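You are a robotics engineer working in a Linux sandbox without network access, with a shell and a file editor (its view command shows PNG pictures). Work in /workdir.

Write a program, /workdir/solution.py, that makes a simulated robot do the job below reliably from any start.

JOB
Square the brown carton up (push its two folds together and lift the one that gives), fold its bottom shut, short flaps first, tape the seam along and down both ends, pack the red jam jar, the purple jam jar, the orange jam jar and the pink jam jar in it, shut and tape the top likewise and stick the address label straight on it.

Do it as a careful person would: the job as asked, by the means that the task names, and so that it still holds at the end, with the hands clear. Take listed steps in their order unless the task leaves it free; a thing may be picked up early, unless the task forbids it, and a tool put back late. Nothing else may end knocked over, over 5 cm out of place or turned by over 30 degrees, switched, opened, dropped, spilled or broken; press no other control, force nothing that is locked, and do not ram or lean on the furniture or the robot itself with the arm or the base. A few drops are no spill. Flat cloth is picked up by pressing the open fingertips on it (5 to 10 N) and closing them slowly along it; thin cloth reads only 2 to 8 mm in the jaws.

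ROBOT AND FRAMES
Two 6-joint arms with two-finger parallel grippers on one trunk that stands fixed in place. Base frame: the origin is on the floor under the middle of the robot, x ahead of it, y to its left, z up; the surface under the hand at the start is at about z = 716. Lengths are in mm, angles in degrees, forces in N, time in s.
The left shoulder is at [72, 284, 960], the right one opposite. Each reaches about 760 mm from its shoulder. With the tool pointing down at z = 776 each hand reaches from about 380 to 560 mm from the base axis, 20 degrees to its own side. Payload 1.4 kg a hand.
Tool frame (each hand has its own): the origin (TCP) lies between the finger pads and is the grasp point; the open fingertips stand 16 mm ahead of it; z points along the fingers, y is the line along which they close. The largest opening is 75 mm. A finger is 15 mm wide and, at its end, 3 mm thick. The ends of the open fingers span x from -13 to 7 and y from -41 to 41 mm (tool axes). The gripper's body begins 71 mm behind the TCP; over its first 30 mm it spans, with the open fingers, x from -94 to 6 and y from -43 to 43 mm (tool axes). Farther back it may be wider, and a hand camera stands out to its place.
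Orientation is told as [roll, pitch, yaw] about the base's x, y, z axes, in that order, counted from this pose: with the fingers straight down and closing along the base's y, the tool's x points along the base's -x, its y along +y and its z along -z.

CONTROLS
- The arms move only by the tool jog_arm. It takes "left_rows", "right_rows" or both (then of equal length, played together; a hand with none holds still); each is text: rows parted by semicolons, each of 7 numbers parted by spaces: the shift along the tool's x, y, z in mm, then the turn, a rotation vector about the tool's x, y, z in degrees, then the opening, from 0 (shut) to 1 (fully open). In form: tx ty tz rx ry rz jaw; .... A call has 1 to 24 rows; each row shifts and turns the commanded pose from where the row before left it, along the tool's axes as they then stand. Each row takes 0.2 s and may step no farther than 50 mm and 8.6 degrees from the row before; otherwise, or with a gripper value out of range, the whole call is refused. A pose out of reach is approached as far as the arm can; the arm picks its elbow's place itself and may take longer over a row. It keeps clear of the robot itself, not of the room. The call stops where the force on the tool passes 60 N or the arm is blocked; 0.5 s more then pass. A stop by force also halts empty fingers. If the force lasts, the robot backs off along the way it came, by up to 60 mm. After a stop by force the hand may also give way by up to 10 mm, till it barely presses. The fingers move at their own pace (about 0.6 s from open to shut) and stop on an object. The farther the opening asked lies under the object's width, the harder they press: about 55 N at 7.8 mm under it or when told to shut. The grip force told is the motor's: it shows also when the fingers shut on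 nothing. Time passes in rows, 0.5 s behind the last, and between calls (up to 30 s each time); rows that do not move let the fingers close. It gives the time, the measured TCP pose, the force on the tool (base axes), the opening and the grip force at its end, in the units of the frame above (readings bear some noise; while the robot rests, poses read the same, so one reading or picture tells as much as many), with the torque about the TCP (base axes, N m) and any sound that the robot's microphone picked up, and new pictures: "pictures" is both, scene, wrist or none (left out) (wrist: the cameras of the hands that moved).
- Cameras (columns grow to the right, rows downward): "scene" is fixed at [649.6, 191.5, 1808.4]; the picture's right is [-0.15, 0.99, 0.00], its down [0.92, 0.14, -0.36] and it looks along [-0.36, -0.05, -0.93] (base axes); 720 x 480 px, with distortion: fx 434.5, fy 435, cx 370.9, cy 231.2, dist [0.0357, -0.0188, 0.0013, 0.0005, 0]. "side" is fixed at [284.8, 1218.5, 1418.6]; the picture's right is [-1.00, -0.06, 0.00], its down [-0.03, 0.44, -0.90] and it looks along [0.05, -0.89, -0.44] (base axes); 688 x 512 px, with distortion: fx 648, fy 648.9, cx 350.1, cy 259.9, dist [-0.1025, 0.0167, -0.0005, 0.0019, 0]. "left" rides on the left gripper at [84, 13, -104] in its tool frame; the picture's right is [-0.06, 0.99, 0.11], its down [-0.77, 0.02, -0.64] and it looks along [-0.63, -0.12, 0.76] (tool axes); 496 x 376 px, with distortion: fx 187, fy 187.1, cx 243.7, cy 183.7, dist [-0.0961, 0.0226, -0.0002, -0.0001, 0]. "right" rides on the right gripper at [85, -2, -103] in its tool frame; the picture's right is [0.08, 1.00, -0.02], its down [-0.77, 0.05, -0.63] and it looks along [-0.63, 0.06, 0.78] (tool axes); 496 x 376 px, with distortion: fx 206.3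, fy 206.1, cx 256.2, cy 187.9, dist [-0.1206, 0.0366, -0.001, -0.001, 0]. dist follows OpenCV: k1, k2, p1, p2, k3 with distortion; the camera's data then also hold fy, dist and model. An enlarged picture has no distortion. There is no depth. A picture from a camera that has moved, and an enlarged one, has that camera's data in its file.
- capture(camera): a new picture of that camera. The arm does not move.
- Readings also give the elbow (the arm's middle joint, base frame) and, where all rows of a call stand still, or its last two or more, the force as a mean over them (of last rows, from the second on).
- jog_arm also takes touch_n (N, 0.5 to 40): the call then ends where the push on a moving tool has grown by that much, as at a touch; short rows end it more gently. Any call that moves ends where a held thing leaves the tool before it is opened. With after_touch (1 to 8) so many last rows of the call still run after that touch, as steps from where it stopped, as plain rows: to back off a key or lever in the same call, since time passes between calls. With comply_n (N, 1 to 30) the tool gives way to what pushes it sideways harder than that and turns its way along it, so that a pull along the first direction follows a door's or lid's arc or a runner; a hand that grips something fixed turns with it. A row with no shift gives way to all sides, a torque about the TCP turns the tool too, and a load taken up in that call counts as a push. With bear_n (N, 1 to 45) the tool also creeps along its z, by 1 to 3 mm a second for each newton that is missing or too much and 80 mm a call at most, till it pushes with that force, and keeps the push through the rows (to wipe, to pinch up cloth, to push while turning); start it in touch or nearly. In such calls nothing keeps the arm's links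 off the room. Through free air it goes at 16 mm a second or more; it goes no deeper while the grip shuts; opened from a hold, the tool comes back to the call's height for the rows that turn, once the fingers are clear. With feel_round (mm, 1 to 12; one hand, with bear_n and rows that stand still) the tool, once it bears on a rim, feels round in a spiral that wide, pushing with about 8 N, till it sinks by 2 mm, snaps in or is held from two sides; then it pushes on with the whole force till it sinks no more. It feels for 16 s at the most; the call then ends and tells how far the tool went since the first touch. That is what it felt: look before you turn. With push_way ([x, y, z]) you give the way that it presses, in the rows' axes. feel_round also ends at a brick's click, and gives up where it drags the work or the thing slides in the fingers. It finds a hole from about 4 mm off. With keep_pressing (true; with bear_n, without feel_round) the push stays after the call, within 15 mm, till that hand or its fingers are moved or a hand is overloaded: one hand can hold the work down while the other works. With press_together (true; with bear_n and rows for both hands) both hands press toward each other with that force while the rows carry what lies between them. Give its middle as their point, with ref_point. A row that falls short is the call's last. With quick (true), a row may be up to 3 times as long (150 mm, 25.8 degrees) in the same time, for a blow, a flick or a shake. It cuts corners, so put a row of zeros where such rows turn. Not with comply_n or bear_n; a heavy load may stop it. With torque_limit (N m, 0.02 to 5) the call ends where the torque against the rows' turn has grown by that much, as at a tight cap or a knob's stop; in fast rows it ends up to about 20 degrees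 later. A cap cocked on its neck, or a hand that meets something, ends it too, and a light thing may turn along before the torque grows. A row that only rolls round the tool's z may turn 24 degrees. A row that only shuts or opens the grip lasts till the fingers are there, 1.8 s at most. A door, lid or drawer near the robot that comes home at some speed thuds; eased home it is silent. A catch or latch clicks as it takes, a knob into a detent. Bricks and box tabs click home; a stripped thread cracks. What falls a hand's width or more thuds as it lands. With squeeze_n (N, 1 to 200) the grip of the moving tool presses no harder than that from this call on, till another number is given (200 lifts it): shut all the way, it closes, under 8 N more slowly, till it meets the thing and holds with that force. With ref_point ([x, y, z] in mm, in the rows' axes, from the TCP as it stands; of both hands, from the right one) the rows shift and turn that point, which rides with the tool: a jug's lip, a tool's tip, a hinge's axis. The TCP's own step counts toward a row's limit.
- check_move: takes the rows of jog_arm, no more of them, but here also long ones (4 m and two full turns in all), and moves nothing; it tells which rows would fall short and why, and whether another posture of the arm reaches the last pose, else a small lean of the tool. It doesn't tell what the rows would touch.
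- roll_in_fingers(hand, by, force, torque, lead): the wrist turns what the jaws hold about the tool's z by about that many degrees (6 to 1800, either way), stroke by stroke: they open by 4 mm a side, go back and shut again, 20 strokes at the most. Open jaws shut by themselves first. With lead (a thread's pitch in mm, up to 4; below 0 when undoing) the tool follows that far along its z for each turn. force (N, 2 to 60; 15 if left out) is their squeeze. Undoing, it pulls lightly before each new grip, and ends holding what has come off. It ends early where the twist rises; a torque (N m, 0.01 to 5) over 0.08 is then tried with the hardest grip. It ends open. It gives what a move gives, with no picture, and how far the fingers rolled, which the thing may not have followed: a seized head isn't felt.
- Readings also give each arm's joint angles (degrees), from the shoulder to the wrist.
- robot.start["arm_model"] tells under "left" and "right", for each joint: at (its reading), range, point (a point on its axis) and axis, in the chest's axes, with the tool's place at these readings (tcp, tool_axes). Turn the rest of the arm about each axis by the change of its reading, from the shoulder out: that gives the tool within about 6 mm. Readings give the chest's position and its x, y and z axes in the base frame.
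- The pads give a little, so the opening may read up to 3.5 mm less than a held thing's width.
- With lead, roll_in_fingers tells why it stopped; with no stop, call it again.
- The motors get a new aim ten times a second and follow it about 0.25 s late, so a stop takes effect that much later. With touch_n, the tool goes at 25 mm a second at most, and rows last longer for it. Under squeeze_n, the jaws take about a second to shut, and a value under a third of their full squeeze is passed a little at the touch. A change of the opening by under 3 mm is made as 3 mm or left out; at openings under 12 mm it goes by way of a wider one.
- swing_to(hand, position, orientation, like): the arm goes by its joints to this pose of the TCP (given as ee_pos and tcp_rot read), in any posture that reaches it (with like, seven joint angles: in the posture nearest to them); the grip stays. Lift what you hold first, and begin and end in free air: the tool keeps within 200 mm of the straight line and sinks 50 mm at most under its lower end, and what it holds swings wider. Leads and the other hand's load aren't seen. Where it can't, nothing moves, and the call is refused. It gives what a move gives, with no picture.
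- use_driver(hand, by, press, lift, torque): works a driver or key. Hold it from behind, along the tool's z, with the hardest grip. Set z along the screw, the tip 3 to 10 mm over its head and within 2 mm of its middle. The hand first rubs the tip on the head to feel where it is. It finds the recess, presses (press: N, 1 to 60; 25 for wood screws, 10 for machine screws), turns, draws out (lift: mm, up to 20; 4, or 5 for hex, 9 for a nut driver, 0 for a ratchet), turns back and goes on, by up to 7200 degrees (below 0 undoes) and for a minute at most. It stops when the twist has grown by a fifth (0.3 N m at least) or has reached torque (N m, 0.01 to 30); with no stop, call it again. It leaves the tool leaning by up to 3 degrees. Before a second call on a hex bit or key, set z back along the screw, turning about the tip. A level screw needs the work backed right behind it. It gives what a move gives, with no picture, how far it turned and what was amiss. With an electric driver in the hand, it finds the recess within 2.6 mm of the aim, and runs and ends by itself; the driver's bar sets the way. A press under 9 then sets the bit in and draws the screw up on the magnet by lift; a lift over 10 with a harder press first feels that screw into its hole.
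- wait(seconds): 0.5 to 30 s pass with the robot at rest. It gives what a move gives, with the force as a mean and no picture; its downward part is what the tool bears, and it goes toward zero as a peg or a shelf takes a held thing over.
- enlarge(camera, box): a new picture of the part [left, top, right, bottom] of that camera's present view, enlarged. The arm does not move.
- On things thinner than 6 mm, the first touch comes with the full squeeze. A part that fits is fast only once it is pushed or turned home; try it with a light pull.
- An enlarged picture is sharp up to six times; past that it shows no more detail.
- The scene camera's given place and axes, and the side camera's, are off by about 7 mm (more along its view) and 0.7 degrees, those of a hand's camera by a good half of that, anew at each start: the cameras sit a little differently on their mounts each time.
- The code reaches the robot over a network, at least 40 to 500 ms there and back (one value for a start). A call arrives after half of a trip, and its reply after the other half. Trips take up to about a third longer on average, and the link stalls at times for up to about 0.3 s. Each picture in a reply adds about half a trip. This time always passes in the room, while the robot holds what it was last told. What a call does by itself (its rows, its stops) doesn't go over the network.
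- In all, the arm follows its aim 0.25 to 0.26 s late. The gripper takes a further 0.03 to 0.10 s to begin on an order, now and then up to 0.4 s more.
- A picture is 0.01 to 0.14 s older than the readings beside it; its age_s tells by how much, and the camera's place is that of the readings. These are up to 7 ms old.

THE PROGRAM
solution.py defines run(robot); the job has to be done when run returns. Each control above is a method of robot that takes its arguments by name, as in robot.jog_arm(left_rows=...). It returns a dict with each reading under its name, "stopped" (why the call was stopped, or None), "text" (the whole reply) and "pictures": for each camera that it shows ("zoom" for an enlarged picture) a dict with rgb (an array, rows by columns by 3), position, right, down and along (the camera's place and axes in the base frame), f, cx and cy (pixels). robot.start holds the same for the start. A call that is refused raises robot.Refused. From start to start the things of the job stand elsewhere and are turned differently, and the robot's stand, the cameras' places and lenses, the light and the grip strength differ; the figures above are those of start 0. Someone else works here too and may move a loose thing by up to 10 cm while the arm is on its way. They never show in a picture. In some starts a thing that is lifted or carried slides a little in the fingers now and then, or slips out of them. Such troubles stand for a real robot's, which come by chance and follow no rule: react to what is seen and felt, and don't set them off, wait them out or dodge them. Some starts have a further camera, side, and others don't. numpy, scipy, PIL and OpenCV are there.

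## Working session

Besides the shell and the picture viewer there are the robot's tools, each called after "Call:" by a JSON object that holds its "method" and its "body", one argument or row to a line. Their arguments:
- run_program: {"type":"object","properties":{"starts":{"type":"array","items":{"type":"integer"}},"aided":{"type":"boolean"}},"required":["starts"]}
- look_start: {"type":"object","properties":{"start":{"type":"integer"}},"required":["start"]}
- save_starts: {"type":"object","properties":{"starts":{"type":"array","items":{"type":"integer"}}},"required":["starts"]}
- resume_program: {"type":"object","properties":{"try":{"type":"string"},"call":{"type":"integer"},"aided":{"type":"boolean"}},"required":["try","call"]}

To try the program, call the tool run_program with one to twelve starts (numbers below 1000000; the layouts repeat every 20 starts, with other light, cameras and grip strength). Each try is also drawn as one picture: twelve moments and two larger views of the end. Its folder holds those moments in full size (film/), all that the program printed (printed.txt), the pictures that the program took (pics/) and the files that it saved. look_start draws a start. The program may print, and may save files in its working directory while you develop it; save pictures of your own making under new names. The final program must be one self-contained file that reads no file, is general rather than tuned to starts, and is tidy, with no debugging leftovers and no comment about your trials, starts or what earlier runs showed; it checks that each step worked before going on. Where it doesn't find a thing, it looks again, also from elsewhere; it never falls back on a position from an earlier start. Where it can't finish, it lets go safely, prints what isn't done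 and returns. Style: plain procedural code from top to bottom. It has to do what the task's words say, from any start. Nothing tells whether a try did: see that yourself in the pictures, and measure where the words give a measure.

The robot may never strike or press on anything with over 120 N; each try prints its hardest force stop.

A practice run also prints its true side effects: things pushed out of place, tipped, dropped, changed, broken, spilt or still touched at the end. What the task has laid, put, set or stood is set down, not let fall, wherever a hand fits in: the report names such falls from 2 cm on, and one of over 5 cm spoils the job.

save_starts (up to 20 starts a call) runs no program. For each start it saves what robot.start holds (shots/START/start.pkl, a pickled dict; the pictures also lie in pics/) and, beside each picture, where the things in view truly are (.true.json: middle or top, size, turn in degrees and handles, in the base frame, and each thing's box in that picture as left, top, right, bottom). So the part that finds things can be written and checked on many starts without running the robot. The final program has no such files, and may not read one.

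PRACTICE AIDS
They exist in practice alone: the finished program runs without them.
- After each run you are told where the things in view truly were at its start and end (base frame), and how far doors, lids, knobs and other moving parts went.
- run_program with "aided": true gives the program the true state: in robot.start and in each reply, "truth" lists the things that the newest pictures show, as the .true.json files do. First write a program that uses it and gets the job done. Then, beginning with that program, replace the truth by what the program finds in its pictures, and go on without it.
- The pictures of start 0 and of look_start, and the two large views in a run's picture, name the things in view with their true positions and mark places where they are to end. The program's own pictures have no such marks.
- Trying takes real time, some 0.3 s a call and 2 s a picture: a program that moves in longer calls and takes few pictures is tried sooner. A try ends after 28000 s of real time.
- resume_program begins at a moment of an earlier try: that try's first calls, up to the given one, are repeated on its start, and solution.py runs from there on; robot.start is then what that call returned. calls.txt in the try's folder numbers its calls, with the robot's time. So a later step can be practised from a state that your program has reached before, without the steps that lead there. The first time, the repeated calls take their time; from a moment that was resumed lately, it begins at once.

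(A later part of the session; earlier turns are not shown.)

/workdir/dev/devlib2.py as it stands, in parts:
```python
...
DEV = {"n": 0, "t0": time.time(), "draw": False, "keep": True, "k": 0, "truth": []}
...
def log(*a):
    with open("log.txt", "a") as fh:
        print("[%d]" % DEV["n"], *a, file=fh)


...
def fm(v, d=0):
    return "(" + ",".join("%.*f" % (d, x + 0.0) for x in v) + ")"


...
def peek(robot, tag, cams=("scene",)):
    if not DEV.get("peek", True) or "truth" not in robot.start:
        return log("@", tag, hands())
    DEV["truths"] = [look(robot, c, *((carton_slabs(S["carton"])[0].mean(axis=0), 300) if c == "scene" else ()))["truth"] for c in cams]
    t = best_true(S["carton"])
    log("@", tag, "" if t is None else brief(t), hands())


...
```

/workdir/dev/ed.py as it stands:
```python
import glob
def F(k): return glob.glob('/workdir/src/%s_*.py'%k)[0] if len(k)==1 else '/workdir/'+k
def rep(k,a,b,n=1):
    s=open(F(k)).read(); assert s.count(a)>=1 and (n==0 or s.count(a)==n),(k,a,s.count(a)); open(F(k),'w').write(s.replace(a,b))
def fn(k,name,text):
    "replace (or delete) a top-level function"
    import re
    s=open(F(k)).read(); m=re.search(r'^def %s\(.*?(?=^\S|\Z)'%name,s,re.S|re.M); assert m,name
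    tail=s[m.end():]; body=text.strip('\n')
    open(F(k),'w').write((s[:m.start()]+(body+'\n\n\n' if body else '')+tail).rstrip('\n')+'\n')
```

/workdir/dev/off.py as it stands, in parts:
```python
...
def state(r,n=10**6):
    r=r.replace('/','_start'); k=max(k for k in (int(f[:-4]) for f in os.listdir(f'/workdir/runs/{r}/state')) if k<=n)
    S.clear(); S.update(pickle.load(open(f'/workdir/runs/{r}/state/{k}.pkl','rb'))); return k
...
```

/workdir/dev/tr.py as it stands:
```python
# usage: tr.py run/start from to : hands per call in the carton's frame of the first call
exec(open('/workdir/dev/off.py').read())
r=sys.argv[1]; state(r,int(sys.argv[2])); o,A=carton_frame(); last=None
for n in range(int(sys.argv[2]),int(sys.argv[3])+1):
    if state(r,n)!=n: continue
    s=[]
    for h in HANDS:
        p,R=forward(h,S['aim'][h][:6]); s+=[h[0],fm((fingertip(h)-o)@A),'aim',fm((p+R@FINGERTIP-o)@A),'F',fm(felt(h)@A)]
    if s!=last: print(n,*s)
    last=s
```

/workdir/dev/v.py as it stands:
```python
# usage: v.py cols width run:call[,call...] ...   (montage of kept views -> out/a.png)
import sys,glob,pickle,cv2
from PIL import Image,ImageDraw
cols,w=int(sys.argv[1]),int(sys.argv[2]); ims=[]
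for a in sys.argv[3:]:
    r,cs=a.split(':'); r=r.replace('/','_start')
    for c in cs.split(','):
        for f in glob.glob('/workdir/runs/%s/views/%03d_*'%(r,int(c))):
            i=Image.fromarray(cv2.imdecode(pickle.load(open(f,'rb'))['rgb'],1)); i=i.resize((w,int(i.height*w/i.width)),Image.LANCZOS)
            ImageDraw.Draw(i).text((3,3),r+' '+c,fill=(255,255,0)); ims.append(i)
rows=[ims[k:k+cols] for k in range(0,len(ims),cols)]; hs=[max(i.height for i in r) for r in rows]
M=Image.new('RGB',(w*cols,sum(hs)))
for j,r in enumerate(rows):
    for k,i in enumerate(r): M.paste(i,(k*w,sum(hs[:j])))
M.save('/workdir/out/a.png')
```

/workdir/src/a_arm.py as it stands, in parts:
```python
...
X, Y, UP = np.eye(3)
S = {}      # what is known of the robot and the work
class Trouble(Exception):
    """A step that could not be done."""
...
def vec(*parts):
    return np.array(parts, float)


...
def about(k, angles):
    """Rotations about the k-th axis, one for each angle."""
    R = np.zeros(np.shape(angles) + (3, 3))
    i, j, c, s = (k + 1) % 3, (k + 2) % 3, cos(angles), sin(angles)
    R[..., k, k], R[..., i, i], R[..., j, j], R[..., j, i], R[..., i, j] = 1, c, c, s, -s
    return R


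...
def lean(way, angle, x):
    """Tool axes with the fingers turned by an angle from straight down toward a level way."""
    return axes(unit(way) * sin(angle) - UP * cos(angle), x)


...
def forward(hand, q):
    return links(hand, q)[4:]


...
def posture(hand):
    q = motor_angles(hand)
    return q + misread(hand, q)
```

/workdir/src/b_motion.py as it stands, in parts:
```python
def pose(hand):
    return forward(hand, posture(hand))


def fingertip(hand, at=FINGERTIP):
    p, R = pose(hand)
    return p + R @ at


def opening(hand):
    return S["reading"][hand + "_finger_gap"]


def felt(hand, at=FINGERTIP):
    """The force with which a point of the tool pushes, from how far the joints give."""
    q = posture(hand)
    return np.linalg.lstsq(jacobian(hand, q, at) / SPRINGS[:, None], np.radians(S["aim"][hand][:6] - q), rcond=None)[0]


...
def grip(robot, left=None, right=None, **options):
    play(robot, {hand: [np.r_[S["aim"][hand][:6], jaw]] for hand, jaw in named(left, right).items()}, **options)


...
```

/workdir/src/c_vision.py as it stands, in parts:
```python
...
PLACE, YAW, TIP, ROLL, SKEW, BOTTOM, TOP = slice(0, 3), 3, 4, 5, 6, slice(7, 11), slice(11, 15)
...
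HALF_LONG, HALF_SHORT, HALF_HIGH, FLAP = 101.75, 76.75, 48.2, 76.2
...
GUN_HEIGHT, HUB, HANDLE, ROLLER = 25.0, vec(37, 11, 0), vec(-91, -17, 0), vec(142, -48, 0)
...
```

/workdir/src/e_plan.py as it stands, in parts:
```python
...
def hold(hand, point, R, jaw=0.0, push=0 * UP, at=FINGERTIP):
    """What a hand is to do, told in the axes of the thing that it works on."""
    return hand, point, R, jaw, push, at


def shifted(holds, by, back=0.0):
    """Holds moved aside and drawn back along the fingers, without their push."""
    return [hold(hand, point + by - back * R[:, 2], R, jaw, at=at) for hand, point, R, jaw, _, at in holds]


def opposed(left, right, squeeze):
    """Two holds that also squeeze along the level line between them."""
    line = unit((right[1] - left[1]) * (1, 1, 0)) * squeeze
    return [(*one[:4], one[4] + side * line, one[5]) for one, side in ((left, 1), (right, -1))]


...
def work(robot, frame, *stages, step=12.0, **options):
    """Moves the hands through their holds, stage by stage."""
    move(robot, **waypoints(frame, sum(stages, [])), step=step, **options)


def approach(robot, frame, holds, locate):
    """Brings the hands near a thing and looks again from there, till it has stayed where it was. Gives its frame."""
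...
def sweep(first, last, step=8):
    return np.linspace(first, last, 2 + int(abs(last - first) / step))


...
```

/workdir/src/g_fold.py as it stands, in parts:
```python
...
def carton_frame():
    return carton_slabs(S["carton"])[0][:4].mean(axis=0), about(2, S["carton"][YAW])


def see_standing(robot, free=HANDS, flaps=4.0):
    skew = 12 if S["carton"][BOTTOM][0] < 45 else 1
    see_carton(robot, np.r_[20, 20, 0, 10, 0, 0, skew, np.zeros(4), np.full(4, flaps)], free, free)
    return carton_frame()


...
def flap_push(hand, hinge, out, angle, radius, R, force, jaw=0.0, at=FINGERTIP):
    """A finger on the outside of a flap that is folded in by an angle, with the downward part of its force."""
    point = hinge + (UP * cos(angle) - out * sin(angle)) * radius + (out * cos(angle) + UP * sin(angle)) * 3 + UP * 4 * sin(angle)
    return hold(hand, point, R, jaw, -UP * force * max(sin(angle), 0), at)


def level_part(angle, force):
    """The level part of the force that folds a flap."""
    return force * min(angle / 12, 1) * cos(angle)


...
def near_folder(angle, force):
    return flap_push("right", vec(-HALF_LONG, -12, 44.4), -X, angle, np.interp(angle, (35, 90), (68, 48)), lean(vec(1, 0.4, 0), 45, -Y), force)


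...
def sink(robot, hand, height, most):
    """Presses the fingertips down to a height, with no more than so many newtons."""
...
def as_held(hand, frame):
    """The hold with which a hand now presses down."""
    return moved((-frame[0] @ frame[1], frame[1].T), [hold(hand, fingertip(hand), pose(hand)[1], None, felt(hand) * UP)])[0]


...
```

```bash
cd /workdir && dev/l 068 140 8 | head -40; python3 dev/tr.py 068/8 144 166; ls runs/068_start8/views | head -50
```

```text
== 8
[143] ===== part4
[148] see 3 (363,97,850) y28 sk89 (0,0,0,0)(-1,1,-40,-2) (0.88) sd0.6 ERR (1,0,0) y0 sk0 (_,1,_,-1)(-1,1,2,-2)
[154] @ near (361,96,850) y27 sk89 (_,_,1,1)(0,0,-42,105) L(480,97,224) F(0,0,-6) g3 R(360,1,160) F(-2,-1,-2) g0
[156] @ bent (360,96,850) y27 sk90 (_,_,1,1)(0,41,-42,107) L(445,76,211) F(1,0,-5) g3 R(358,0,157) F(-2,-1,-2) g0
[160] @ far (336,82,850) y32 sk88 (1,_,_,1)(0,109,-42,110) L(391,52,162) F(-1,0,-6) g75 R(347,-12,154) F(0,-1,-2) g0
[164] @ short (336,83,850) y32 sk89 (1,-1,_,_)(0,110,-42,65) L(390,54,161) F(-1,0,-6) g75 R(309,-31,281) F(-2,-1,2) g0
[166] see 2 (337,85,850) y33 sk90 (0,0,0,0)(0,94,-42,95) (0.77,0.77) sd1.1 ERR (1,2,0) y0 sk1 (-1,1,_,_)(0,-17,0,30)
[168]    !! ARMS 23 / 27 -3
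[171] @ right (335,113,850) y16 sk87 (5,-1,_,_)(0,115,12,65) L(386,53,158) F(1,-4,-5) g75 R(405,-22,203) F(-1,4,-1) g0
[171]    !! ARMS 0 / 33 -1
[174] @ out (329,127,850) y17 sk90 (_,-1,0,_)(1,68,-4,64) L(322,111,245) F(0,0,-1) g0 R(392,-18,153) F(0,0,0) g0
[178] see 1 (325,149,850) y19 sk91 (0,0,0,0)(90,90,90,90) (0.20,0.57) sd2.2 ERR (3,-6,0) y1 t6 r0 sk0 (_,_,-1,-1)(92,-7,94,26)
[180]    ~lean r 9
[185] @ held (354,261,863) y-12 sk88 (_,_,-7,-1)(-1,92,6,47) L(323,154,244) F(-1,2,3) g0 R(361,124,252) F(3,-1,-24) g0
[185] ===== part5
[193] TROUBLE the tape gun was not found
144 l (135,132,192) aim (135,132,191) F (0,-0,-0) r (-215,-359,173) aim (-216,-359,175) F (-0,0,1)
145 l (102,20,160) aim (102,20,157) F (0,-0,-1) r (-137,-12,165) aim (-135,-12,167) F (0,-0,0)
149 l (102,22,101) aim (102,21,102) F (0,-0,0) r (-135,-12,113) aim (-135,-12,112) F (1,-0,-1)
150 l (101,22,102) aim (102,21,102) F (-0,0,0) r (-135,-12,113) aim (-135,-12,112) F (1,-0,-1)
151 l (98,21,100) aim (67,36,73) F (-4,-1,-6) r (-62,-8,95) aim (-59,-11,91) F (4,0,-3)
152 l (102,23,100) aim (96,38,74) F (0,0,-6) r (-47,-6,53) aim (-83,-20,11) F (-4,-1,-4)
153 l (102,23,100) aim (96,38,74) F (0,0,-6) r (-49,-6,35) aim (-73,-14,8) F (-3,0,-2)
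155 l (61,21,87) aim (50,37,56) F (1,-0,-5) r (-51,-6,33) aim (-73,-14,8) F (-2,0,-2)
157 l (43,21,86) aim (27,29,75) F (-2,-0,-2) r (-58,-10,36) aim (-78,-18,16) F (-2,-0,-1)
158 l (1,23,52) aim (-10,38,28) F (-1,-2,-8) r (-65,-13,30) aim (-82,-20,12) F (-1,-0,-2)
159 l (2,25,38) aim (-12,51,13) F (-1,1,-6) r (-66,-12,30) aim (-82,-20,12) F (-1,-0,-2)
161 l (2,27,36) aim (-12,51,13) F (-1,0,-6) r (-109,-11,157) aim (-109,-12,161) F (-2,-0,2)
146_scene.pkl
147_left.pkl
148_right.pkl
154_scene.pkl
156_scene.pkl
160_scene.pkl
162_scene.pkl
163_left.pkl
164_right.pkl
165_scene.pkl
166_right.pkl
171_scene.pkl
174_scene.pkl
178_scene.pkl
183_scene.pkl
184_left.pkl
185_right.pkl
187_scene.pkl
189_scene.pkl
191_left.pkl
193_left.pkl
```

```bash
cd /workdir && python3 dev/v.py 3 500 068/8:146,154,156,160,162,163
```

```text
(no output)
```

View /workdir/out/a.png

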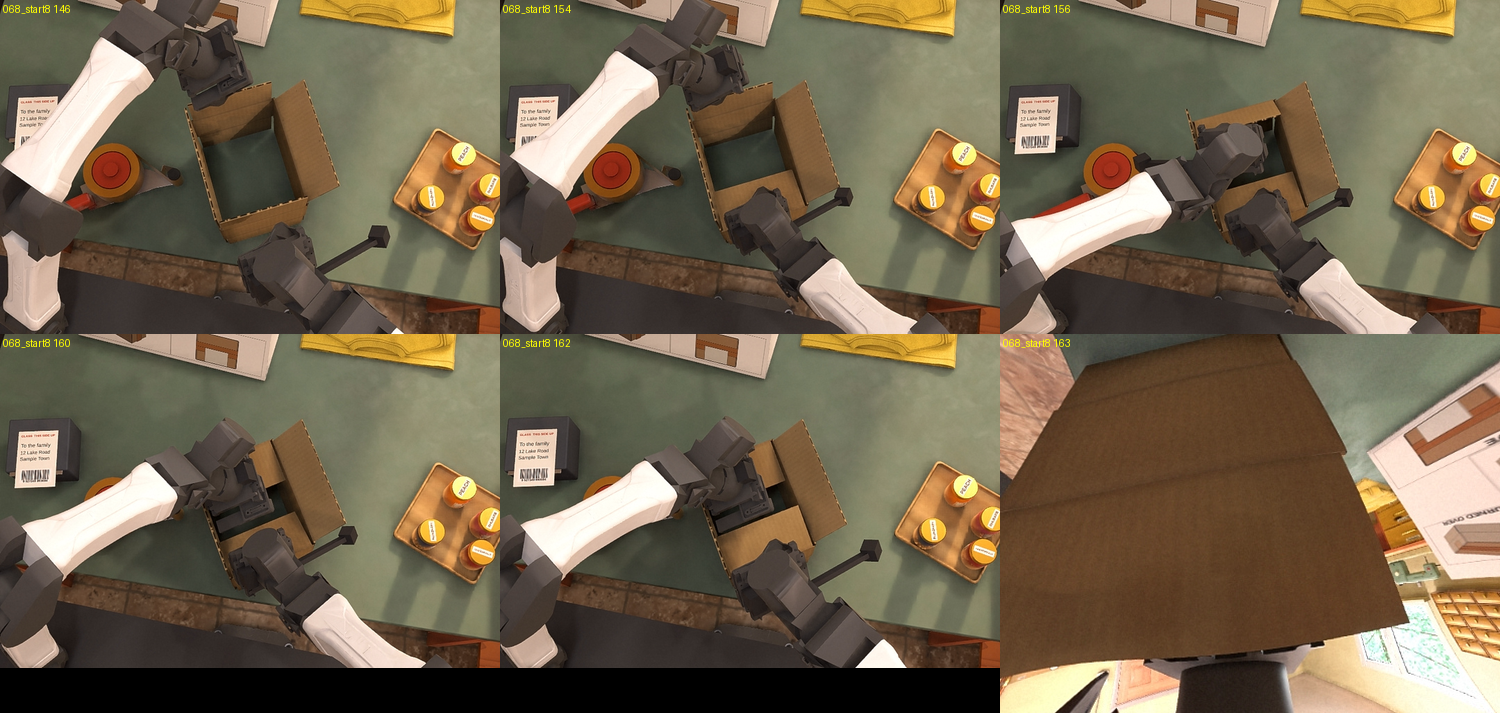

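```bash
cd /workdir && dev/rs 068/8 160 'frame = carton_frame()
for _ in range(4): robot.wait(seconds=30)
peek(robot, "held")
work(robot, frame, shifted([far_folder(90, 0), near_folder(90, 0)], 70 * UP), shifted([far_folder(90, 0)], vec(0, 30, 130)) + shifted([near_folder(90, 0)], vec(-55, 0, 110)))
peek(robot, "free")
watch_carton(robot)
peek(robot, "watch", ("scene", "left", "right"))
robot.wait(seconds=30)
peek(robot, "later")
robot.wait(seconds=30)
peek(robot, "later")'
```

```text
(no output)
```

Call:
{"method": "resume_program", "body": {
  "try": "068_start8",
  "call": 160,
  "aided": true
}}

```text
start 8: the program ran to its end; ended at 509 s after 15 calls; force stops 0; side effects: none; picture: runs/069_start8/film.png
truly, at the start (base frame, mm): brown carton middle [490.0, 56.0, 728.0], turned -92.0 degrees; jam jar middle [404.0, -410.0, 764.0], turned 81.0 degrees; brown carton inside top [448.0, 58.0, 805.0], turned -92.0 degrees; jam jar middle [425.0, -314.0, 764.0], turned 14.0 degrees; jam jar middle [522.0, -363.0, 764.0], turned -23.0 degrees; jam jar middle [469.0, -422.0, 764.0], turned -18.0 degrees; address label middle [417.0, 453.0, 802.0], turned -76.0 degrees; hand towel middle [326.0, -770.0, 887.0], its own corners [[190.0, -1007.0, 887.0], [488.0, -983.0, 887.0], [457.0, -541.0, 887.0], [159.0, -565.0, 887.0]], 100% lying open; soap bar drawer middle [352.0, -704.0, 782.0], slid to 0.0 (shut 0.0, open 270.0); label feeder middle [442.0, 459.0, 764.0], turned -76.0 degrees; red tape gun middle [457.0, 305.0, 755.0], turned -5.0 degrees; jar tray middle [469.0, -369.0, 733.0], turned -112.0 degrees; brown carton left bottom flap middle [408.0, 84.0, 735.0], turned to 0.0 degrees (shut 90.0, open 0.0)
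truly, at the end (base frame, mm): brown carton middle [333.0, 85.0, 850.0], turned -146.0 degrees; jam jar middle [404.0, -410.0, 764.0], turned 81.0 degrees; brown carton inside top [376.0, 22.0, 893.0], turned -146.0 degrees; jam jar middle [425.0, -314.0, 764.0], turned 14.0 degrees; jam jar middle [522.0, -363.0, 764.0], turned -23.0 degrees; jam jar middle [469.0, -422.0, 764.0], turned -18.0 degrees; address label middle [417.0, 453.0, 802.0], turned -76.0 degrees; brown carton front bottom flap middle [333.0, 85.0, 937.0], turned to 0.1 degrees (shut 90.0, open 0.0); brown carton right bottom flap middle [319.0, -19.0, 910.0], turned to 65.9 degrees (shut 90.0, open 0.0); brown carton right wall middle [290.0, -37.0, 850.0], turned to 87.8 degrees (shut 90.0, open 0.0); brown carton back bottom flap middle [429.0, -67.0, 927.0], turned to -42.5 degrees (shut 90.0, open 0.0); brown carton left bottom flap middle [429.0, 58.0, 910.0], turned to 66.1 degrees (shut 90.0, open 0.0); brown carton back wall middle [415.0, -45.0, 850.0], turned to 92.2 degrees (shut 90.0, open 0.0); brown carton left wall middle [458.0, 77.0, 850.0], turned to 87.8 degrees (shut 90.0, open 0.0); brown carton right top flap middle [290.0, -37.0, 768.0], turned to 1.0 degrees (shut 90.0, open 0.0); brown carton front top flap middle [334.0, 84.0, 764.0], turned to 1.6 degrees (shut 90.0, open 0.0)
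truly, parts that move: soap bar drawer slides from 0 (shut) to 270 (open) mm: 0 at the start, 0 to 0 on the way, 0 at the end; brown carton left bottom flap turns from 90 (shut) to 0 (open) degrees: 0 at the start, -0.3 to 110.5 on the way, 66.1 at the end; brown carton front top flap turns from 90 (shut) to 0 (open) degrees: 0.6 at the start, 0.6 to 1.6 on the way, 1.6 at the end; brown carton front bottom flap turns from 90 (shut) to 0 (open) degrees: 0.1 at the start, 0.1 to 0.1 on the way, 0.1 at the end; brown carton left wall turns from 90 (shut) to 0 (open) degrees: 90.3 at the start, 87.8 to 92.5 on the way, 87.8 at the end; brown carton left top flap turns from 90 (shut) to 0 (open) degrees: -1 at the start, -1 to -1 on the way, -1 at the end; brown carton right wall turns from 90 (shut) to 0 (open) degrees: 90.3 at the start, 87.8 to 92.5 on the way, 87.8 at the end; brown carton right bottom flap turns from 90 (shut) to 0 (open) degrees: -0.3 at the start, -0.3 to 110.1 on the way, 65.9 at the end
calls 175 real 290
```

```bash
cd /workdir && dev/l 069 160 8 && cat > /tmp/e.py <<'E'
exec(open('/workdir/dev/ed.py').read())
fn('g','far_bender','''
def far_bender(angle, jaw, force=0.0):
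    """The left hand's fingers astride the far short flap, turning with it."""
    A = about(1, -angle)
    return hold("left", vec(HALF_LONG, 14, 44.4) + 58 * A[:, 2], A @ lean(-Y, 28, Y), jaw, -UP * force)
''')
fn('g','far_folder','''
def far_folder(angle, force, jaw=1.0, tilt=0.0):
    """The open left hand with one finger on the far short flap; its other finger comes down on the near one."""
    return flap_push("left", vec(HALF_LONG, 14, 44.4), X, angle, 62, about(1, -tilt) @ lean(-Y, 28, Y), force, jaw, vec(0, 3 + 37 * jaw, 16))
''')
fn('g','fold_short_flaps','''
def fold_short_flaps(robot):
    """Holds the far short flap while the near one is folded, then folds it too. The open left hand is left holding both down."""
    ready = [far_bender(0, 0.7)] + shifted([near_folder(0, 0)], -30 * X)
    frame = approach(robot, carton_frame(), shifted(ready, 55 * UP), see_standing)
    work(robot, frame, shifted(ready, 40 * UP), ready)
    grip(robot, 0.0)
    if opening("left") < 1.0:
        raise Trouble("the flap was missed")
    work(robot, frame, *[opposed(far_bender(0, 0.0, 7), near_folder(angle, 3.5), level_part(angle, 5)) for angle in sweep(0, 92, 4)])
    sink(robot, "right", frame[0][2] + 46, 12)
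    peek(robot, "near")  #DEV
    work(robot, frame, [far_bender(angle, 0.0, 5) for angle in sweep(0, 42)], degrees=4)
    peek(robot, "bent")  #DEV
    work(robot, frame, [far_folder(44, 3, jaw, min(42, 84 * (1 - jaw))) for jaw in np.linspace(0.2, 1, 9)])
    peek(robot, "opened")  #DEV
    S["carton"][TOP][1::2] = 94
    for _ in range(3):
        holding = as_held("right", frame)
        work(robot, frame, *[opposed(far_folder(angle, 3), holding, level_part(angle, 3)) for angle in sweep(46, 92, 4)])
        sink(robot, "left", frame[0][2] + 46, 14)
        peek(robot, "far")  #DEV
        frame = see_standing(robot, ())
        log("off", fm(as_held("left", frame)[1]))  #DEV
        if abs(as_held("left", frame)[1][0]) < 7:
            break
        work(robot, frame, shifted([as_held("left", frame)], 50 * UP), shifted([far_folder(46, 0)], 8 * UP))
    work(robot, frame, shifted([near_folder(90, 0)], vec(-15, 0, 40)), shifted([near_folder(90, 0)], vec(-55, 0, 110)), step=15)
    sink(robot, "left", frame[0][2] + 40, 22)
    peek(robot, "short", ("scene", "left", "right"))  #DEV
''')
E
python3 /tmp/e.py && dev/rs 063/8 143 'S["gun"], S["things"]["gun"] = S["park"], gun_boxes(S["park"])
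part4(robot)'
```

```text
== 8
[165] @ held (336,82,850) y32 sk88 (1,_,_,1)(0,110,-42,110) L(391,52,162) F(-1,0,-6) g75 R(347,-12,154) F(0,-1,-2) g0
[167] @ free (333,85,850) y34 sk92 (2,_,_,1)(0,66,-42,66) L(376,73,302) F(-1,0,1) g75 R(310,-29,285) F(-1,-1,1) g0
[171] @ watch (333,85,850) y34 sk92 (2,_,_,1)(0,66,-42,66) L(271,131,289) F(0,0,0) g75 R(253,-110,290) F(0,0,0) g0
[173] @ later (333,85,850) y34 sk92 (2,_,_,1)(0,66,-42,66) L(271,131,289) F(0,0,0) g75 R(253,-110,290) F(0,0,0) g0
[175] @ later (333,85,850) y34 sk92 (2,_,_,1)(0,66,-42,66) L(271,131,289) F(0,0,0) g75 R(253,-110,290) F(0,0,0) g0
```

Call:
{"method": "resume_program", "body": {
  "try": "063_start8",
  "call": 143,
  "aided": true
}}

```text
start 8: the program ran to its end; ended at 379 s after 50 calls; force stops 0; side effects: jam carton front bottom is still touched; jam carton back bottom is still touched; picture: runs/070_start8/film.png
truly, at the start (base frame, mm): brown carton middle [490.0, 56.0, 728.0], turned -92.0 degrees; jam jar middle [404.0, -410.0, 764.0], turned 81.0 degrees; brown carton inside top [448.0, 58.0, 805.0], turned -92.0 degrees; jam jar middle [425.0, -314.0, 764.0], turned 14.0 degrees; jam jar middle [522.0, -363.0, 764.0], turned -23.0 degrees; jam jar middle [469.0, -422.0, 764.0], turned -18.0 degrees; address label middle [417.0, 453.0, 802.0], turned -76.0 degrees; hand towel middle [326.0, -770.0, 887.0], its own corners [[190.0, -1007.0, 887.0], [488.0, -983.0, 887.0], [457.0, -541.0, 887.0], [159.0, -565.0, 887.0]], 100% lying open; soap bar drawer middle [352.0, -704.0, 782.0], slid to 0.0 (shut 0.0, open 270.0); label feeder middle [442.0, 459.0, 764.0], turned -76.0 degrees; red tape gun middle [457.0, 305.0, 755.0], turned -5.0 degrees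; jar tray middle [469.0, -369.0, 733.0], turned -112.0 degrees; brown carton left bottom flap middle [408.0, 84.0, 735.0], turned to 0.0 degrees (shut 90.0, open 0.0)
truly, at the end (base frame, mm): brown carton middle [345.0, 92.0, 850.0], turned -149.0 degrees; jam jar middle [404.0, -410.0, 764.0], turned 81.0 degrees; brown carton inside top [384.0, 26.0, 892.0], turned -149.0 degrees; jam jar middle [425.0, -314.0, 764.0], turned 14.0 degrees; jam jar middle [522.0, -363.0, 764.0], turned -23.0 degrees; jam jar middle [469.0, -422.0, 764.0], turned -18.0 degrees; address label middle [417.0, 453.0, 802.0], turned -76.0 degrees; brown carton left bottom flap middle [441.0, 59.0, 895.0], turned to 89.5 degrees (shut 90.0, open 0.0); brown carton back bottom flap middle [407.0, -5.0, 901.0], turned to 86.4 degrees (shut 90.0, open 0.0); brown carton front bottom flap middle [365.0, 59.0, 900.0], turned to 87.6 degrees (shut 90.0, open 0.0); brown carton right bottom flap middle [331.0, -5.0, 895.0], turned to 89.6 degrees (shut 90.0, open 0.0); brown carton left wall middle [473.0, 79.0, 850.0], turned to 91.3 degrees (shut 90.0, open 0.0); brown carton back wall middle [427.0, -38.0, 850.0], turned to 88.7 degrees (shut 90.0, open 0.0); brown carton right wall middle [299.0, -26.0, 850.0], turned to 91.3 degrees (shut 90.0, open 0.0); brown carton front top flap middle [347.0, 89.0, 764.0], turned to 5.3 degrees (shut 90.0, open 0.0); brown carton back top flap middle [427.0, -39.0, 764.0], turned to -1.3 degrees (shut 90.0, open 0.0)
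truly, parts that move: soap bar drawer slides from 0 (shut) to 270 (open) mm: 0 at the start, 0 to 0 on the way, 0 at the end; brown carton left bottom flap turns from 90 (shut) to 0 (open) degrees: 0 at the start, -0.1 to 102.7 on the way, 89.5 at the end; brown carton front top flap turns from 90 (shut) to 0 (open) degrees: 0.6 at the start, -1.7 to 5.3 on the way, 5.3 at the end; brown carton front bottom flap turns from 90 (shut) to 0 (open) degrees: 0.1 at the start, 0.1 to 90.3 on the way, 87.6 at the end; brown carton left wall turns from 90 (shut) to 0 (open) degrees: 90.3 at the start, 90.3 to 92.4 on the way, 91.3 at the end; brown carton left top flap turns from 90 (shut) to 0 (open) degrees: -1 at the start, -1 to -1 on the way, -1 at the end; brown carton right wall turns from 90 (shut) to 0 (open) degrees: 90.3 at the start, 90.3 to 92.4 on the way, 91.3 at the end; brown carton right bottom flap turns from 90 (shut) to 0 (open) degrees: -0.3 at the start, -0.3 to 104.6 on the way, 89.6 at the end
calls 193 real 177
```

```bash
cd /workdir && dev/l 070 143 8; python3 dev/tr.py 070/8 144 190
```

```text
== 8
[148] see 3 (363,97,850) y28 sk89 (0,0,0,0)(-1,1,-40,-2) (0.88) sd0.6 ERR (1,0,0) y0 sk0 (_,1,_,-1)(-1,1,2,-2)
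[154] @ near (361,96,850) y28 sk89 (_,_,1,1)(0,0,-42,91) L(482,91,223) F(0,0,-6) g3 R(365,4,173) F(-1,-1,-3) g0
[156] @ bent (360,96,850) y28 sk90 (_,_,1,1)(0,41,-42,93) L(449,72,211) F(1,0,-5) g3 R(363,3,171) F(-1,0,-4) g0
[158] @ opened (351,93,850) y30 sk89 (_,_,2,1)(0,28,-42,98) L(420,60,217) F(-2,-2,-1) g75 R(359,1,166) F(1,0,-4) g0
[161] @ far (348,90,850) y30 sk88 (1,_,_,1)(0,98,-42,104) L(395,46,167) F(-1,0,-5) g75 R(357,0,160) F(-2,-1,-1) g0
[162] see 1 (343,86,850) y30 sk86 (0,0,0,0)(-1,94,-40,96) (0.72,0.72) sd3.1 ERR (-5,-4,0) y0 sk-2 (-1,_,_,-1)(-2,-4,2,-8)
[162] off (19,16,43)
[165] @ far (345,91,850) y31 sk89 (1,_,_,1)(0,94,-42,99) L(377,37,171) F(0,0,-2) g75 R(361,3,165) F(-1,-1,-1) g0
[166] see 1 (344,90,850) y31 sk88 (0,0,0,0)(-1,94,-41,96) (0.81) sd3.1 ERR (-1,-1,0) y0 sk-1 (-1,_,_,-1)(-1,0,2,-3)
[166] off (-2,15,46)
[172] @ short (345,92,850) y31 sk89 (1,_,_,1)(0,100,-42,101) L(377,38,163) F(0,0,-6) g75 R(300,-41,283) F(-1,-1,1) g0
[174] see 2 (347,94,850) y31 sk89 (0,0,0,0)(0,94,-42,96) (0.87) sd1.0 ERR (1,2,0) y0 sk1 (-1,_,_,-1)(0,-7,0,-5)
[176]    !! ARMS 24 / 29 -16
[179] @ right (347,88,850) y31 sk89 (-2,_,_,1)(0,103,56,103) L(379,33,161) F(1,-2,-4) g75 R(398,1,215) F(-1,2,-3) g0
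[179]    !! ARMS 0 / 33 -10
[182] @ out (349,85,850) y31 sk89 (_,_,4,1)(0,90,90,90) L(330,123,240) F(0,0,0) g0 R(397,5,178) F(1,-1,-6) g0
[186] see 1 (347,93,850) y31 sk89 (0,0,0,0)(90,90,90,90) (0.93) sd1.7 ERR (2,2,0) y0 sk1 (-5,_,1,_)(0,0,0,0)
[193] @ held (345,92,850) y31 sk89 (5,-1,_,_)(88,90,86,90) L(343,98,248) F(0,1,1) g0 R(410,53,182) F(0,4,-14) g0
144 l (132,126,199) aim (132,125,197) F (0,-0,-1) r (-213,-358,173) aim (-216,-359,175) F (-0,0,1)
145 l (102,14,160) aim (102,14,157) F (-0,-0,-1) r (-137,-13,166) aim (-135,-12,167) F (0,0,-0)
149 l (102,16,101) aim (102,15,102) F (0,-0,0) r (-135,-12,113) aim (-135,-12,112) F (1,0,-0)
150 l (101,16,100) aim (102,15,102) F (-0,0,1) r (-135,-12,113) aim (-135,-12,112) F (1,0,-1)
151 l (98,16,99) aim (67,30,72) F (-3,-1,-6) r (-60,-8,98) aim (-55,-10,98) F (4,0,-3)
152 l (102,17,99) aim (94,32,73) F (-0,0,-6) r (-42,-5,64) aim (-73,-17,25) F (-2,-0,-4)
153 l (102,17,99) aim (94,32,73) F (-0,0,-6) r (-42,-6,49) aim (-69,-13,16) F (-2,0,-3)
155 l (63,15,86) aim (51,31,56) F (1,-0,-5) r (-44,-6,47) aim (-69,-13,16) F (-1,0,-4)
157 l (32,19,92) aim (17,21,85) F (-3,-0,-1) r (-49,-6,42) aim (-69,-13,16) F (1,-0,-4)
159 l (2,15,53) aim (-6,25,37) F (-1,-1,-5) r (-51,-6,36) aim (-71,-13,14) F (-2,-0,-1)
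160 l (3,17,43) aim (-7,34,24) F (-1,0,-5) r (-51,-6,36) aim (-71,-13,14) F (-2,-0,-1)
163 l (3,16,96) aim (4,16,101) F (-0,1,2) r (-52,-6,35) aim (-71,-13,14) F (-2,-0,-1)
164 l (-17,18,46) aim (-21,25,37) F (-0,-0,-2) r (-47,-5,41) aim (-60,-9,25) F (-2,-0,-1)
167 l (-16,18,46) aim (-21,25,37) F (-0,-0,-2) r (-121,-15,159) aim (-121,-16,161) F (-1,-0,1)
168 l (-16,18,44) aim (-21,29,28) F (0,-1,-5) r (-121,-15,158) aim (-121,-16,161) F (-1,-0,1)
169 l (-16,19,39) aim (-24,38,18) F (-0,-0,-6) r (-121,-15,158) aim (-121,-16,161) F (-1,-0,1)
175 l (-16,19,39) aim (-24,38,18) F (-0,-0,-6) r (-4,-147,146) aim (-1,-148,146) F (-1,0,0)
176 l (-16,19,39) aim (-24,38,18) F (-0,-0,-6) r (-0,-143,93) aim (-1,-143,91) F (-1,0,-0)
177 l (-17,13,37) aim (-15,-1,35) F (1,-4,-4) r (-11,-68,112) aim (-14,-58,117) F (-0,2,1)
178 l (-17,13,37) aim (-16,10,30) F (0,-2,-4) r (-15,-24,90) aim (-20,-22,80) F (0,2,-3)
180 l (-17,89,166) aim (-18,89,168) F (-0,1,1) r (-14,-23,74) aim (-17,-36,48) F (0,-1,-6)
181 l (-19,116,116) aim (-19,115,115) F (-0,-0,-0) r (-14,-20,54) aim (-19,-36,26) F (0,-1,-6)
183 l (-14,39,98) aim (-13,38,86) F (0,-4,-5) r (-15,-17,53) aim (-32,-24,15) F (0,2,-9)
184 l (-11,25,49) aim (-28,71,3) F (-0,4,-7) r (-14,-13,53) aim (-23,-40,16) F (0,-3,-7)
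187 l (-11,25,49) aim (-28,71,3) F (-0,4,-7) r (-9,-30,111) aim (-9,-35,108) F (1,-1,-0)
188 l (-11,25,49) aim (-28,71,3) F (-0,4,-7) r (22,1,119) aim (22,-3,118) F (-0,-1,0)
189 l (-11,26,48) aim (-28,71,3) F (-0,4,-7) r (20,17,58) aim (-10,-6,-33) F (2,3,-14)
190 l (-18,88,123) aim (-17,87,125) F (-0,1,1) r (20,17,58) aim (-10,-6,-33) F (2,3,-14)
```

```bash
cd /workdir && cat > /tmp/e.py <<'E'
exec(open('/workdir/dev/ed.py').read())
rep('g','''    work(robot, frame, [far_folder(44, 3, jaw, min(42, 84 * (1 - jaw))) for jaw in np.linspace(0.2, 1, 9)])
''','''    work(robot, frame, *[opposed(far_folder(44, 4, jaw, min(42, 84 * (1 - jaw))), as_held("right", frame), 1.5) for jaw in np.linspace(0.2, 1, 9)])
''')
E
python3 /tmp/e.py && dev/rs 070/8 193 'part5(robot)'
```

```text
(no output)
```

Call:
{"method": "resume_program", "body": {
  "try": "070_start8",
  "call": 193,
  "aided": true
}}

```text
start 8: the program ran to its end; ended at 464 s after 42 calls; force stops 0; side effects: none; picture: runs/071_start8/film.png
truly, at the start (base frame, mm): brown carton middle [490.0, 56.0, 728.0], turned -92.0 degrees; jam jar middle [404.0, -410.0, 764.0], turned 81.0 degrees; brown carton inside top [448.0, 58.0, 805.0], turned -92.0 degrees; jam jar middle [425.0, -314.0, 764.0], turned 14.0 degrees; jam jar middle [522.0, -363.0, 764.0], turned -23.0 degrees; jam jar middle [469.0, -422.0, 764.0], turned -18.0 degrees; address label middle [417.0, 453.0, 802.0], turned -76.0 degrees; hand towel middle [326.0, -770.0, 887.0], its own corners [[190.0, -1007.0, 887.0], [488.0, -983.0, 887.0], [457.0, -541.0, 887.0], [159.0, -565.0, 887.0]], 100% lying open; soap bar drawer middle [352.0, -704.0, 782.0], slid to 0.0 (shut 0.0, open 270.0); label feeder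 middle [442.0, 459.0, 764.0], turned -76.0 degrees; red tape gun middle [457.0, 305.0, 755.0], turned -5.0 degrees; jar tray middle [469.0, -369.0, 733.0], turned -112.0 degrees; brown carton left bottom flap middle [408.0, 84.0, 735.0], turned to 0.0 degrees (shut 90.0, open 0.0)
truly, at the end (base frame, mm): brown carton middle [543.0, 108.0, 850.0], turned 171.0 degrees; jam jar middle [404.0, -410.0, 764.0], turned 81.0 degrees; brown carton inside top [531.0, 32.0, 893.0], turned 171.0 degrees; jam jar middle [425.0, -314.0, 764.0], turned 14.0 degrees; jam jar middle [522.0, -363.0, 764.0], turned -23.0 degrees; jam jar middle [469.0, -422.0, 764.0], turned -18.0 degrees; address label middle [417.0, 453.0, 802.0], turned -76.0 degrees; red tape gun middle [327.0, 322.0, 755.0], turned -52.0 degrees; brown carton back bottom flap middle [518.0, -5.0, 899.0], turned to 90.0 degrees (shut 90.0, open 0.0); brown carton right bottom flap middle [465.0, 41.0, 895.0], turned to 89.7 degrees (shut 90.0, open 0.0); brown carton back wall middle [512.0, -42.0, 850.0], turned to 92.6 degrees (shut 90.0, open 0.0); brown carton right wall middle [427.0, 49.0, 850.0], turned to 87.4 degrees (shut 90.0, open 0.0); brown carton front bottom flap middle [537.0, 70.0, 899.0], turned to 90.0 degrees (shut 90.0, open 0.0); brown carton left bottom flap middle [591.0, 24.0, 895.0], turned to 89.7 degrees (shut 90.0, open 0.0); label feeder middle [442.0, 459.0, 764.0], turned -76.0 degrees; brown carton back top flap middle [513.0, -42.0, 764.0], turned to 0.1 degrees (shut 90.0, open 0.0)
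truly, parts that move: soap bar drawer slides from 0 (shut) to 270 (open) mm: 0 at the start, 0 to 0 on the way, 0 at the end; brown carton left bottom flap turns from 90 (shut) to 0 (open) degrees: 0 at the start, -0.1 to 102.7 on the way, 89.7 at the end; brown carton front top flap turns from 90 (shut) to 0 (open) degrees: 0.6 at the start, -1.7 to 5.3 on the way, 5.3 at the end; brown carton front bottom flap turns from 90 (shut) to 0 (open) degrees: 0.1 at the start, 0.1 to 90.3 on the way, 90 at the end; brown carton left wall turns from 90 (shut) to 0 (open) degrees: 90.3 at the start, 87.4 to 92.4 on the way, 87.4 at the end; brown carton left top flap turns from 90 (shut) to 0 (open) degrees: -1 at the start, -1 to -1 on the way, -1 at the end; brown carton right wall turns from 90 (shut) to 0 (open) degrees: 90.3 at the start, 87.4 to 92.4 on the way, 87.4 at the end; brown carton right bottom flap turns from 90 (shut) to 0 (open) degrees: -0.3 at the start, -0.3 to 104.6 on the way, 89.7 at the end
calls 235 real 418
```

```bash
cd /workdir && dev/l 071 193 8; ls runs/071_start8/views | tr '\n' ' '
```

```text
== 8
[196] gun (327.8,312.8,-44.8) 0.52 0.68
[199] gun (330.9,317.8,-53.2) 0.47 0.89
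[202] gun (330.9,317.9,-53.3) 0.48 0.89
[206] @ taken gun (329,316,792) y-52 t1 in hand (2,0,3) g21.9 []
[209] @ near gun (246,-47,1068) y-151 t90 in hand (6,1,8) roller (-125,4,76) F (-1,0,0) R (32,10,57) g21.9 []
[211] @ press gun (256,-43,996) y-145 t90 in hand (6,5,8) roller (-109,0,4) F (4,1,1) R (32,10,57) g21.9 []
[212]    >> heard: rip, rip, rip
[213]    >> heard: snap
[214] @ half gun (292,14,1007) y-176 t79 in hand (7,5,8) roller (-98,60,12) F (5,1,1) R (34,10,57) g21.9 ['rip', 'rip', 'rip', 'snap']
[214]    !! ARMS 14 / 35 0
[219] @ along gun (515,124,1015) y-156 t88 in hand (6,3,6) roller (61,24,57) F (3,-3,-3) R (5,-42,54) g21.9 ['rip', 'rip', 'rip', 'snap']
[221] @ wall gun (526,128,994) y-156 t88 in hand (2,0,6) roller (52,26,55) F (-3,-1,-6) R (3,-42,54) g21.9 ['rip', 'rip', 'rip', 'snap']
[223] @ cut gun (462,98,996) y-160 t87 in hand (3,1,7) roller (18,35,23) F (-1,-3,-3) R (4,-42,54) g21.9 []
[229] @ taped (543,108,851) y-9 sk93 (_,_,0,1)(90,90,90,90) L(379,200,452) F(0,-1,-1) g22 R(436,-47,251) F(0,-1,0) g0
[235] @ laid gun (327,322,755) y-52 t0 g59.8 []
195_scene.pkl 196_scene.pkl 198_scene.pkl 199_scene.pkl 201_scene.pkl 202_scene.pkl 206_left.pkl 209_left.pkl 211_left.pkl 214_left.pkl 219_left.pkl 221_left.pkl 223_left.pkl 228_scene.pkl 229_right.pkl 235_left.pkl 
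```

```bash
cd /workdir && python3 dev/v.py 3 500 071/8:195,196,209,211,214,228; grep -n "def tape" -A48 dev/steps.py | head -80; ls runs/071_start8 runs/071_start8/film
```

```text
266:def tape(robot, end, c, B):
267-    a, b, _ = B.T
268-    def offs():
269-        robot.capture(camera='left')
270-        r = true_roller(); p, R = pose('left')
271-        return r[0] - (p + R @ S['roller'])
272-    off = vec(0, 0, 0)
273-    g = lambda x, z, beta, f=(0, 0, 0), y=0: gun_at(c + B @ vec(x, y, z) - off, a, beta, B @ vec(*f))
274-    swing(robot, left=g(-60, 100, 78, y=170), step=25)
275-    move(robot, left=[g(-100, 90, 82, y=60), g(-130, 80, 82)], step=15)
276-    rshow('near', c, B); off = offs()
277-    assert not move(robot, left=[g(-130, 5, 82), g(-115.5, 5, 82, (5, 0, 0))], step=8)
278-    rshow('press', c, B)
279-    move(robot, left=[g(-115.5, 40, 82, (5, 0, 0.5)), g(-115.5, 50, 82, (3, 0, 0.5)), g(-112, 64, 82, (0.5, 0, 0.5)), g(-95, 64, 82, (0.5, 0, 0)),
280-                      g(-92, 62, 82, (0.5, 0, -6)), g(-20, 62, 76, (0.5, 0, -6))], step=6)
281-    rshow('half', c, B)
282-    w = turn(UP, 78) @ a
283-    p, R = pose('right'); h = p + R @ vec(-10, 0, 7)
284-    H = lambda x, y, z, f: tip('right', h + B @ vec(x, y, z), lean(w, 48, w), 0.0, -UP * f, (-10, 0, 7))
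285-    move(robot, right=[H(0, 0, 0, 0), H(0, 0, 15, 0), H(-30, -55, 15, 0), H(-30, -55, 0, 0), H(-30, -55, 0, 14)], step=8)
286-    move(robot, left=[g(x, 62, beta, (0.5, 0, -6)) for x, beta in ((30, 65), (70, 48), (100, 32))], step=10, degrees=3)
287-    rshow('along', c, B); off = offs()
288-    move(robot, left=[g(115, 62, 30, (0.5, 0, -2)), g(128, 58, 30, (0.5, 0, 0)), g(128, 38, 30), g(115.5, 35, 32, (-6, 0, -0.5)), g(115.5, -3, 32, (-6, 0, -0.5))], step=8)
289-    rshow('wall', c, B)
290-    move(robot, left=g(115.5, -3, 54, (-6, 0, -0.5)), step=8, degrees=3)
291-    move(robot, left=[g(115.5, 5, 50), g(140, 10, 45), g(140, 100, 45)], step=8)
292-    p, R = pose('right')
293-    move(robot, right=[(p, R), tip('right', p + UP * 70 - b * 50, R)], step=12)
294-    move(robot, left=g(20, 150, 60, y=170), step=25)
295-
296-
297-def put_gun(robot):
298-    p, R, _ = S['rest']
299-    swing(robot, left=(p + UP * 200, R), step=25)
300-    move(robot, left=(p, R), step=15)
301-    grip(robot, left=0.7)
302-    move(robot, left=(p + UP * 150,))
runs/071_start8:
calls.txt
film
film.png
log.txt
moves.pkl
pics
printed.txt
solution.py
state
views

runs/071_start8/film:
00_283s.png
01_300s.png
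02_318s.png
03_335s.png
04_354s.png
05_375s.png
06_385s.png
07_386s.png
08_411s.png
09_436s.png
10_460s.png
11_464s.png
```

View /workdir/out/a.png

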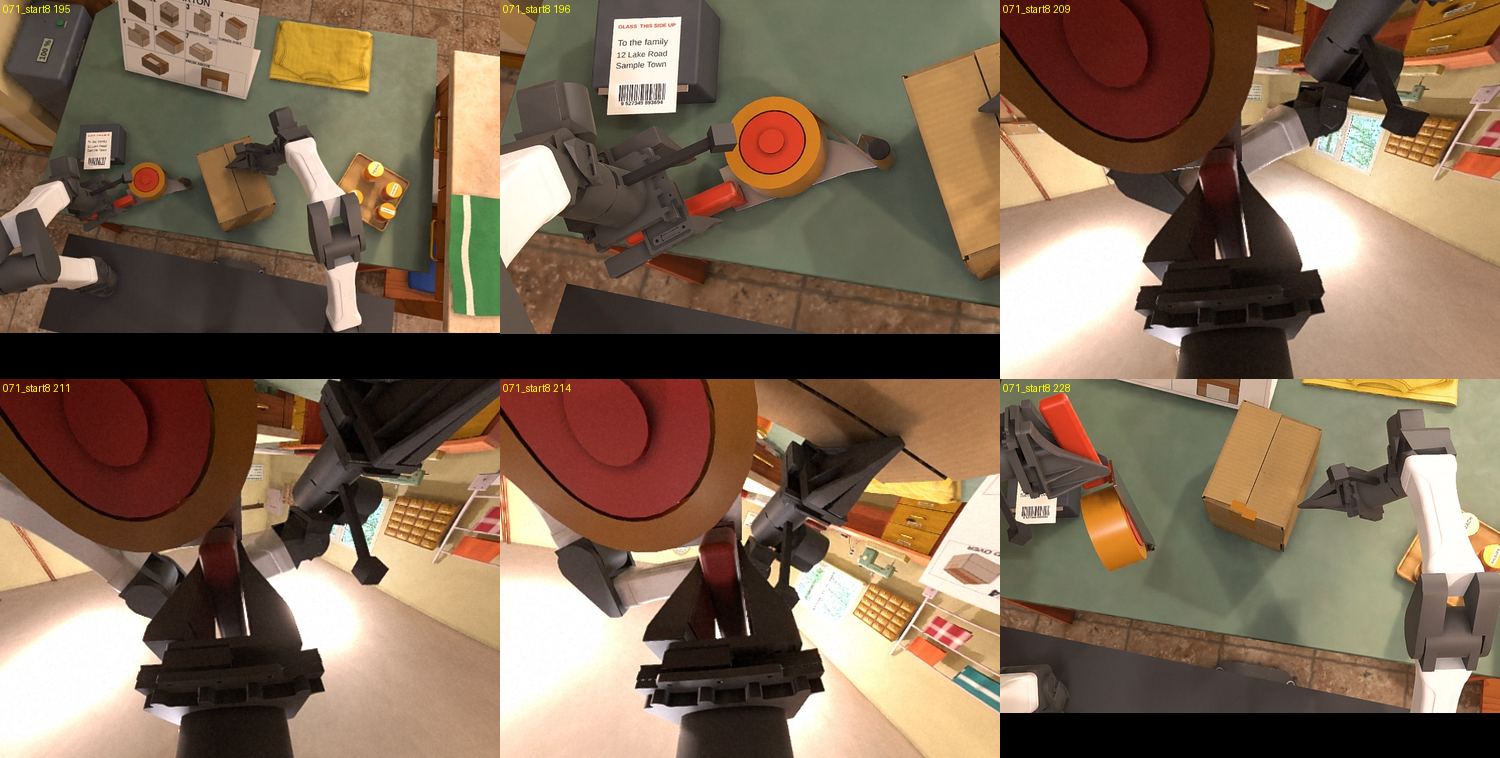

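```bash
cd /workdir && cat > dev/trg.py <<'E'
# usage: trg.py run/start from to : roller per call in the carton's frame of the first call
exec(open('/workdir/dev/off.py').read())
r=sys.argv[1]; state(r,int(sys.argv[2])); o,A=carton_frame(); last=None
for n in range(int(sys.argv[2]),int(sys.argv[3])+1):
    if state(r,n)!=n: continue
    at=S["in hand"][0]+S["in hand"][1]@(ROLLER-2.5*Y)
    p,R=forward('left',S['aim']['left'][:6]); G=A.T@pose('left')[1]@S["in hand"][1]
    s=['roller',fm((fingertip('left',at)-o)@A),'aim',fm((p+R@at-o)@A),'F',fm(felt('left',at)@A),'nose',fm(G[:,0],2),'axis',fm(G[:,2],2),'q',fm(posture('left')),'d',fm(S['aim']['left'][:6]-posture('left'),1),'R',fm((fingertip('right')-o)@A)]
    if s!=last: print(n,*s)
    last=s
E
python3 dev/trg.py 071/8 207 218
```

```text
207 roller (-57,168,96) aim (-60,170,100) F (-0,4,3) nose (-0.20,-0.00,-0.98) axis (-0.01,1.00,-0.00) q (-6,-47,134,17,143,-1) d (0.3,0.2,-1.2,1.4,0.7,0.0) R (32,10,57)
208 roller (-125,4,76) aim (-130,0,80) F (-1,-0,0) nose (-0.12,0.01,-0.99) axis (-0.00,1.00,0.01) q (-53,-20,128,-9,96,-7) d (-0.0,0.4,-0.7,-0.2,0.3,-0.9) R (32,10,57)
210 roller (-109,0,4) aim (-60,-1,13) F (4,1,1) nose (-0.11,-0.01,-0.99) axis (-0.01,1.00,-0.00) q (-51,-16,143,-29,98,-6) d (1.8,0.2,-0.8,-0.4,-4.4,5.0) R (32,10,57)
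212 roller (-104,6,57) aim (-94,27,34) F (1,0,-3) nose (-0.15,0.02,-0.99) axis (0.02,1.00,0.02) q (-46,-19,131,-12,105,-7) d (0.8,0.9,0.7,3.4,-1.3,1.2) R (32,10,57)
213 roller (-98,60,12) aim (-32,36,19) F (5,1,1) nose (-0.43,0.23,-0.87) axis (0.12,0.97,0.19) q (-28,-8,127,-5,129,-13) d (1.8,0.6,-1.8,-3.4,-6.3,5.2) R (34,10,57)
215 roller (-45,47,9) aim (-32,36,19) F (1,1,2) nose (-0.32,0.16,-0.93) axis (0.00,0.99,0.17) q (-27,-8,128,-8,123,-8) d (0.3,0.7,-1.9,-0.6,-0.6,0.4) R (23,-5,69)
216 roller (-45,47,9) aim (-32,36,19) F (1,1,2) nose (-0.32,0.16,-0.93) axis (0.01,0.99,0.17) q (-27,-8,128,-8,123,-8) d (0.3,0.7,-1.9,-0.6,-0.7,0.3) R (4,-42,55)
217 roller (-9,35,36) aim (55,12,29) F (3,-2,-2) nose (-0.68,0.14,-0.72) axis (0.09,0.99,0.10) q (-9,15,108,-10,149,-25) d (1.0,1.1,-2.1,-4.7,-5.6,4.6) R (4,-41,56)
218 roller (61,24,57) aim (123,-4,25) F (3,-3,-3) nose (-0.89,0.11,-0.44) axis (0.11,0.99,0.03) q (1,43,81,-15,162,-47) d (1.0,1.4,-1.8,-4.6,-7.6,5.8) R (5,-42,54)
```

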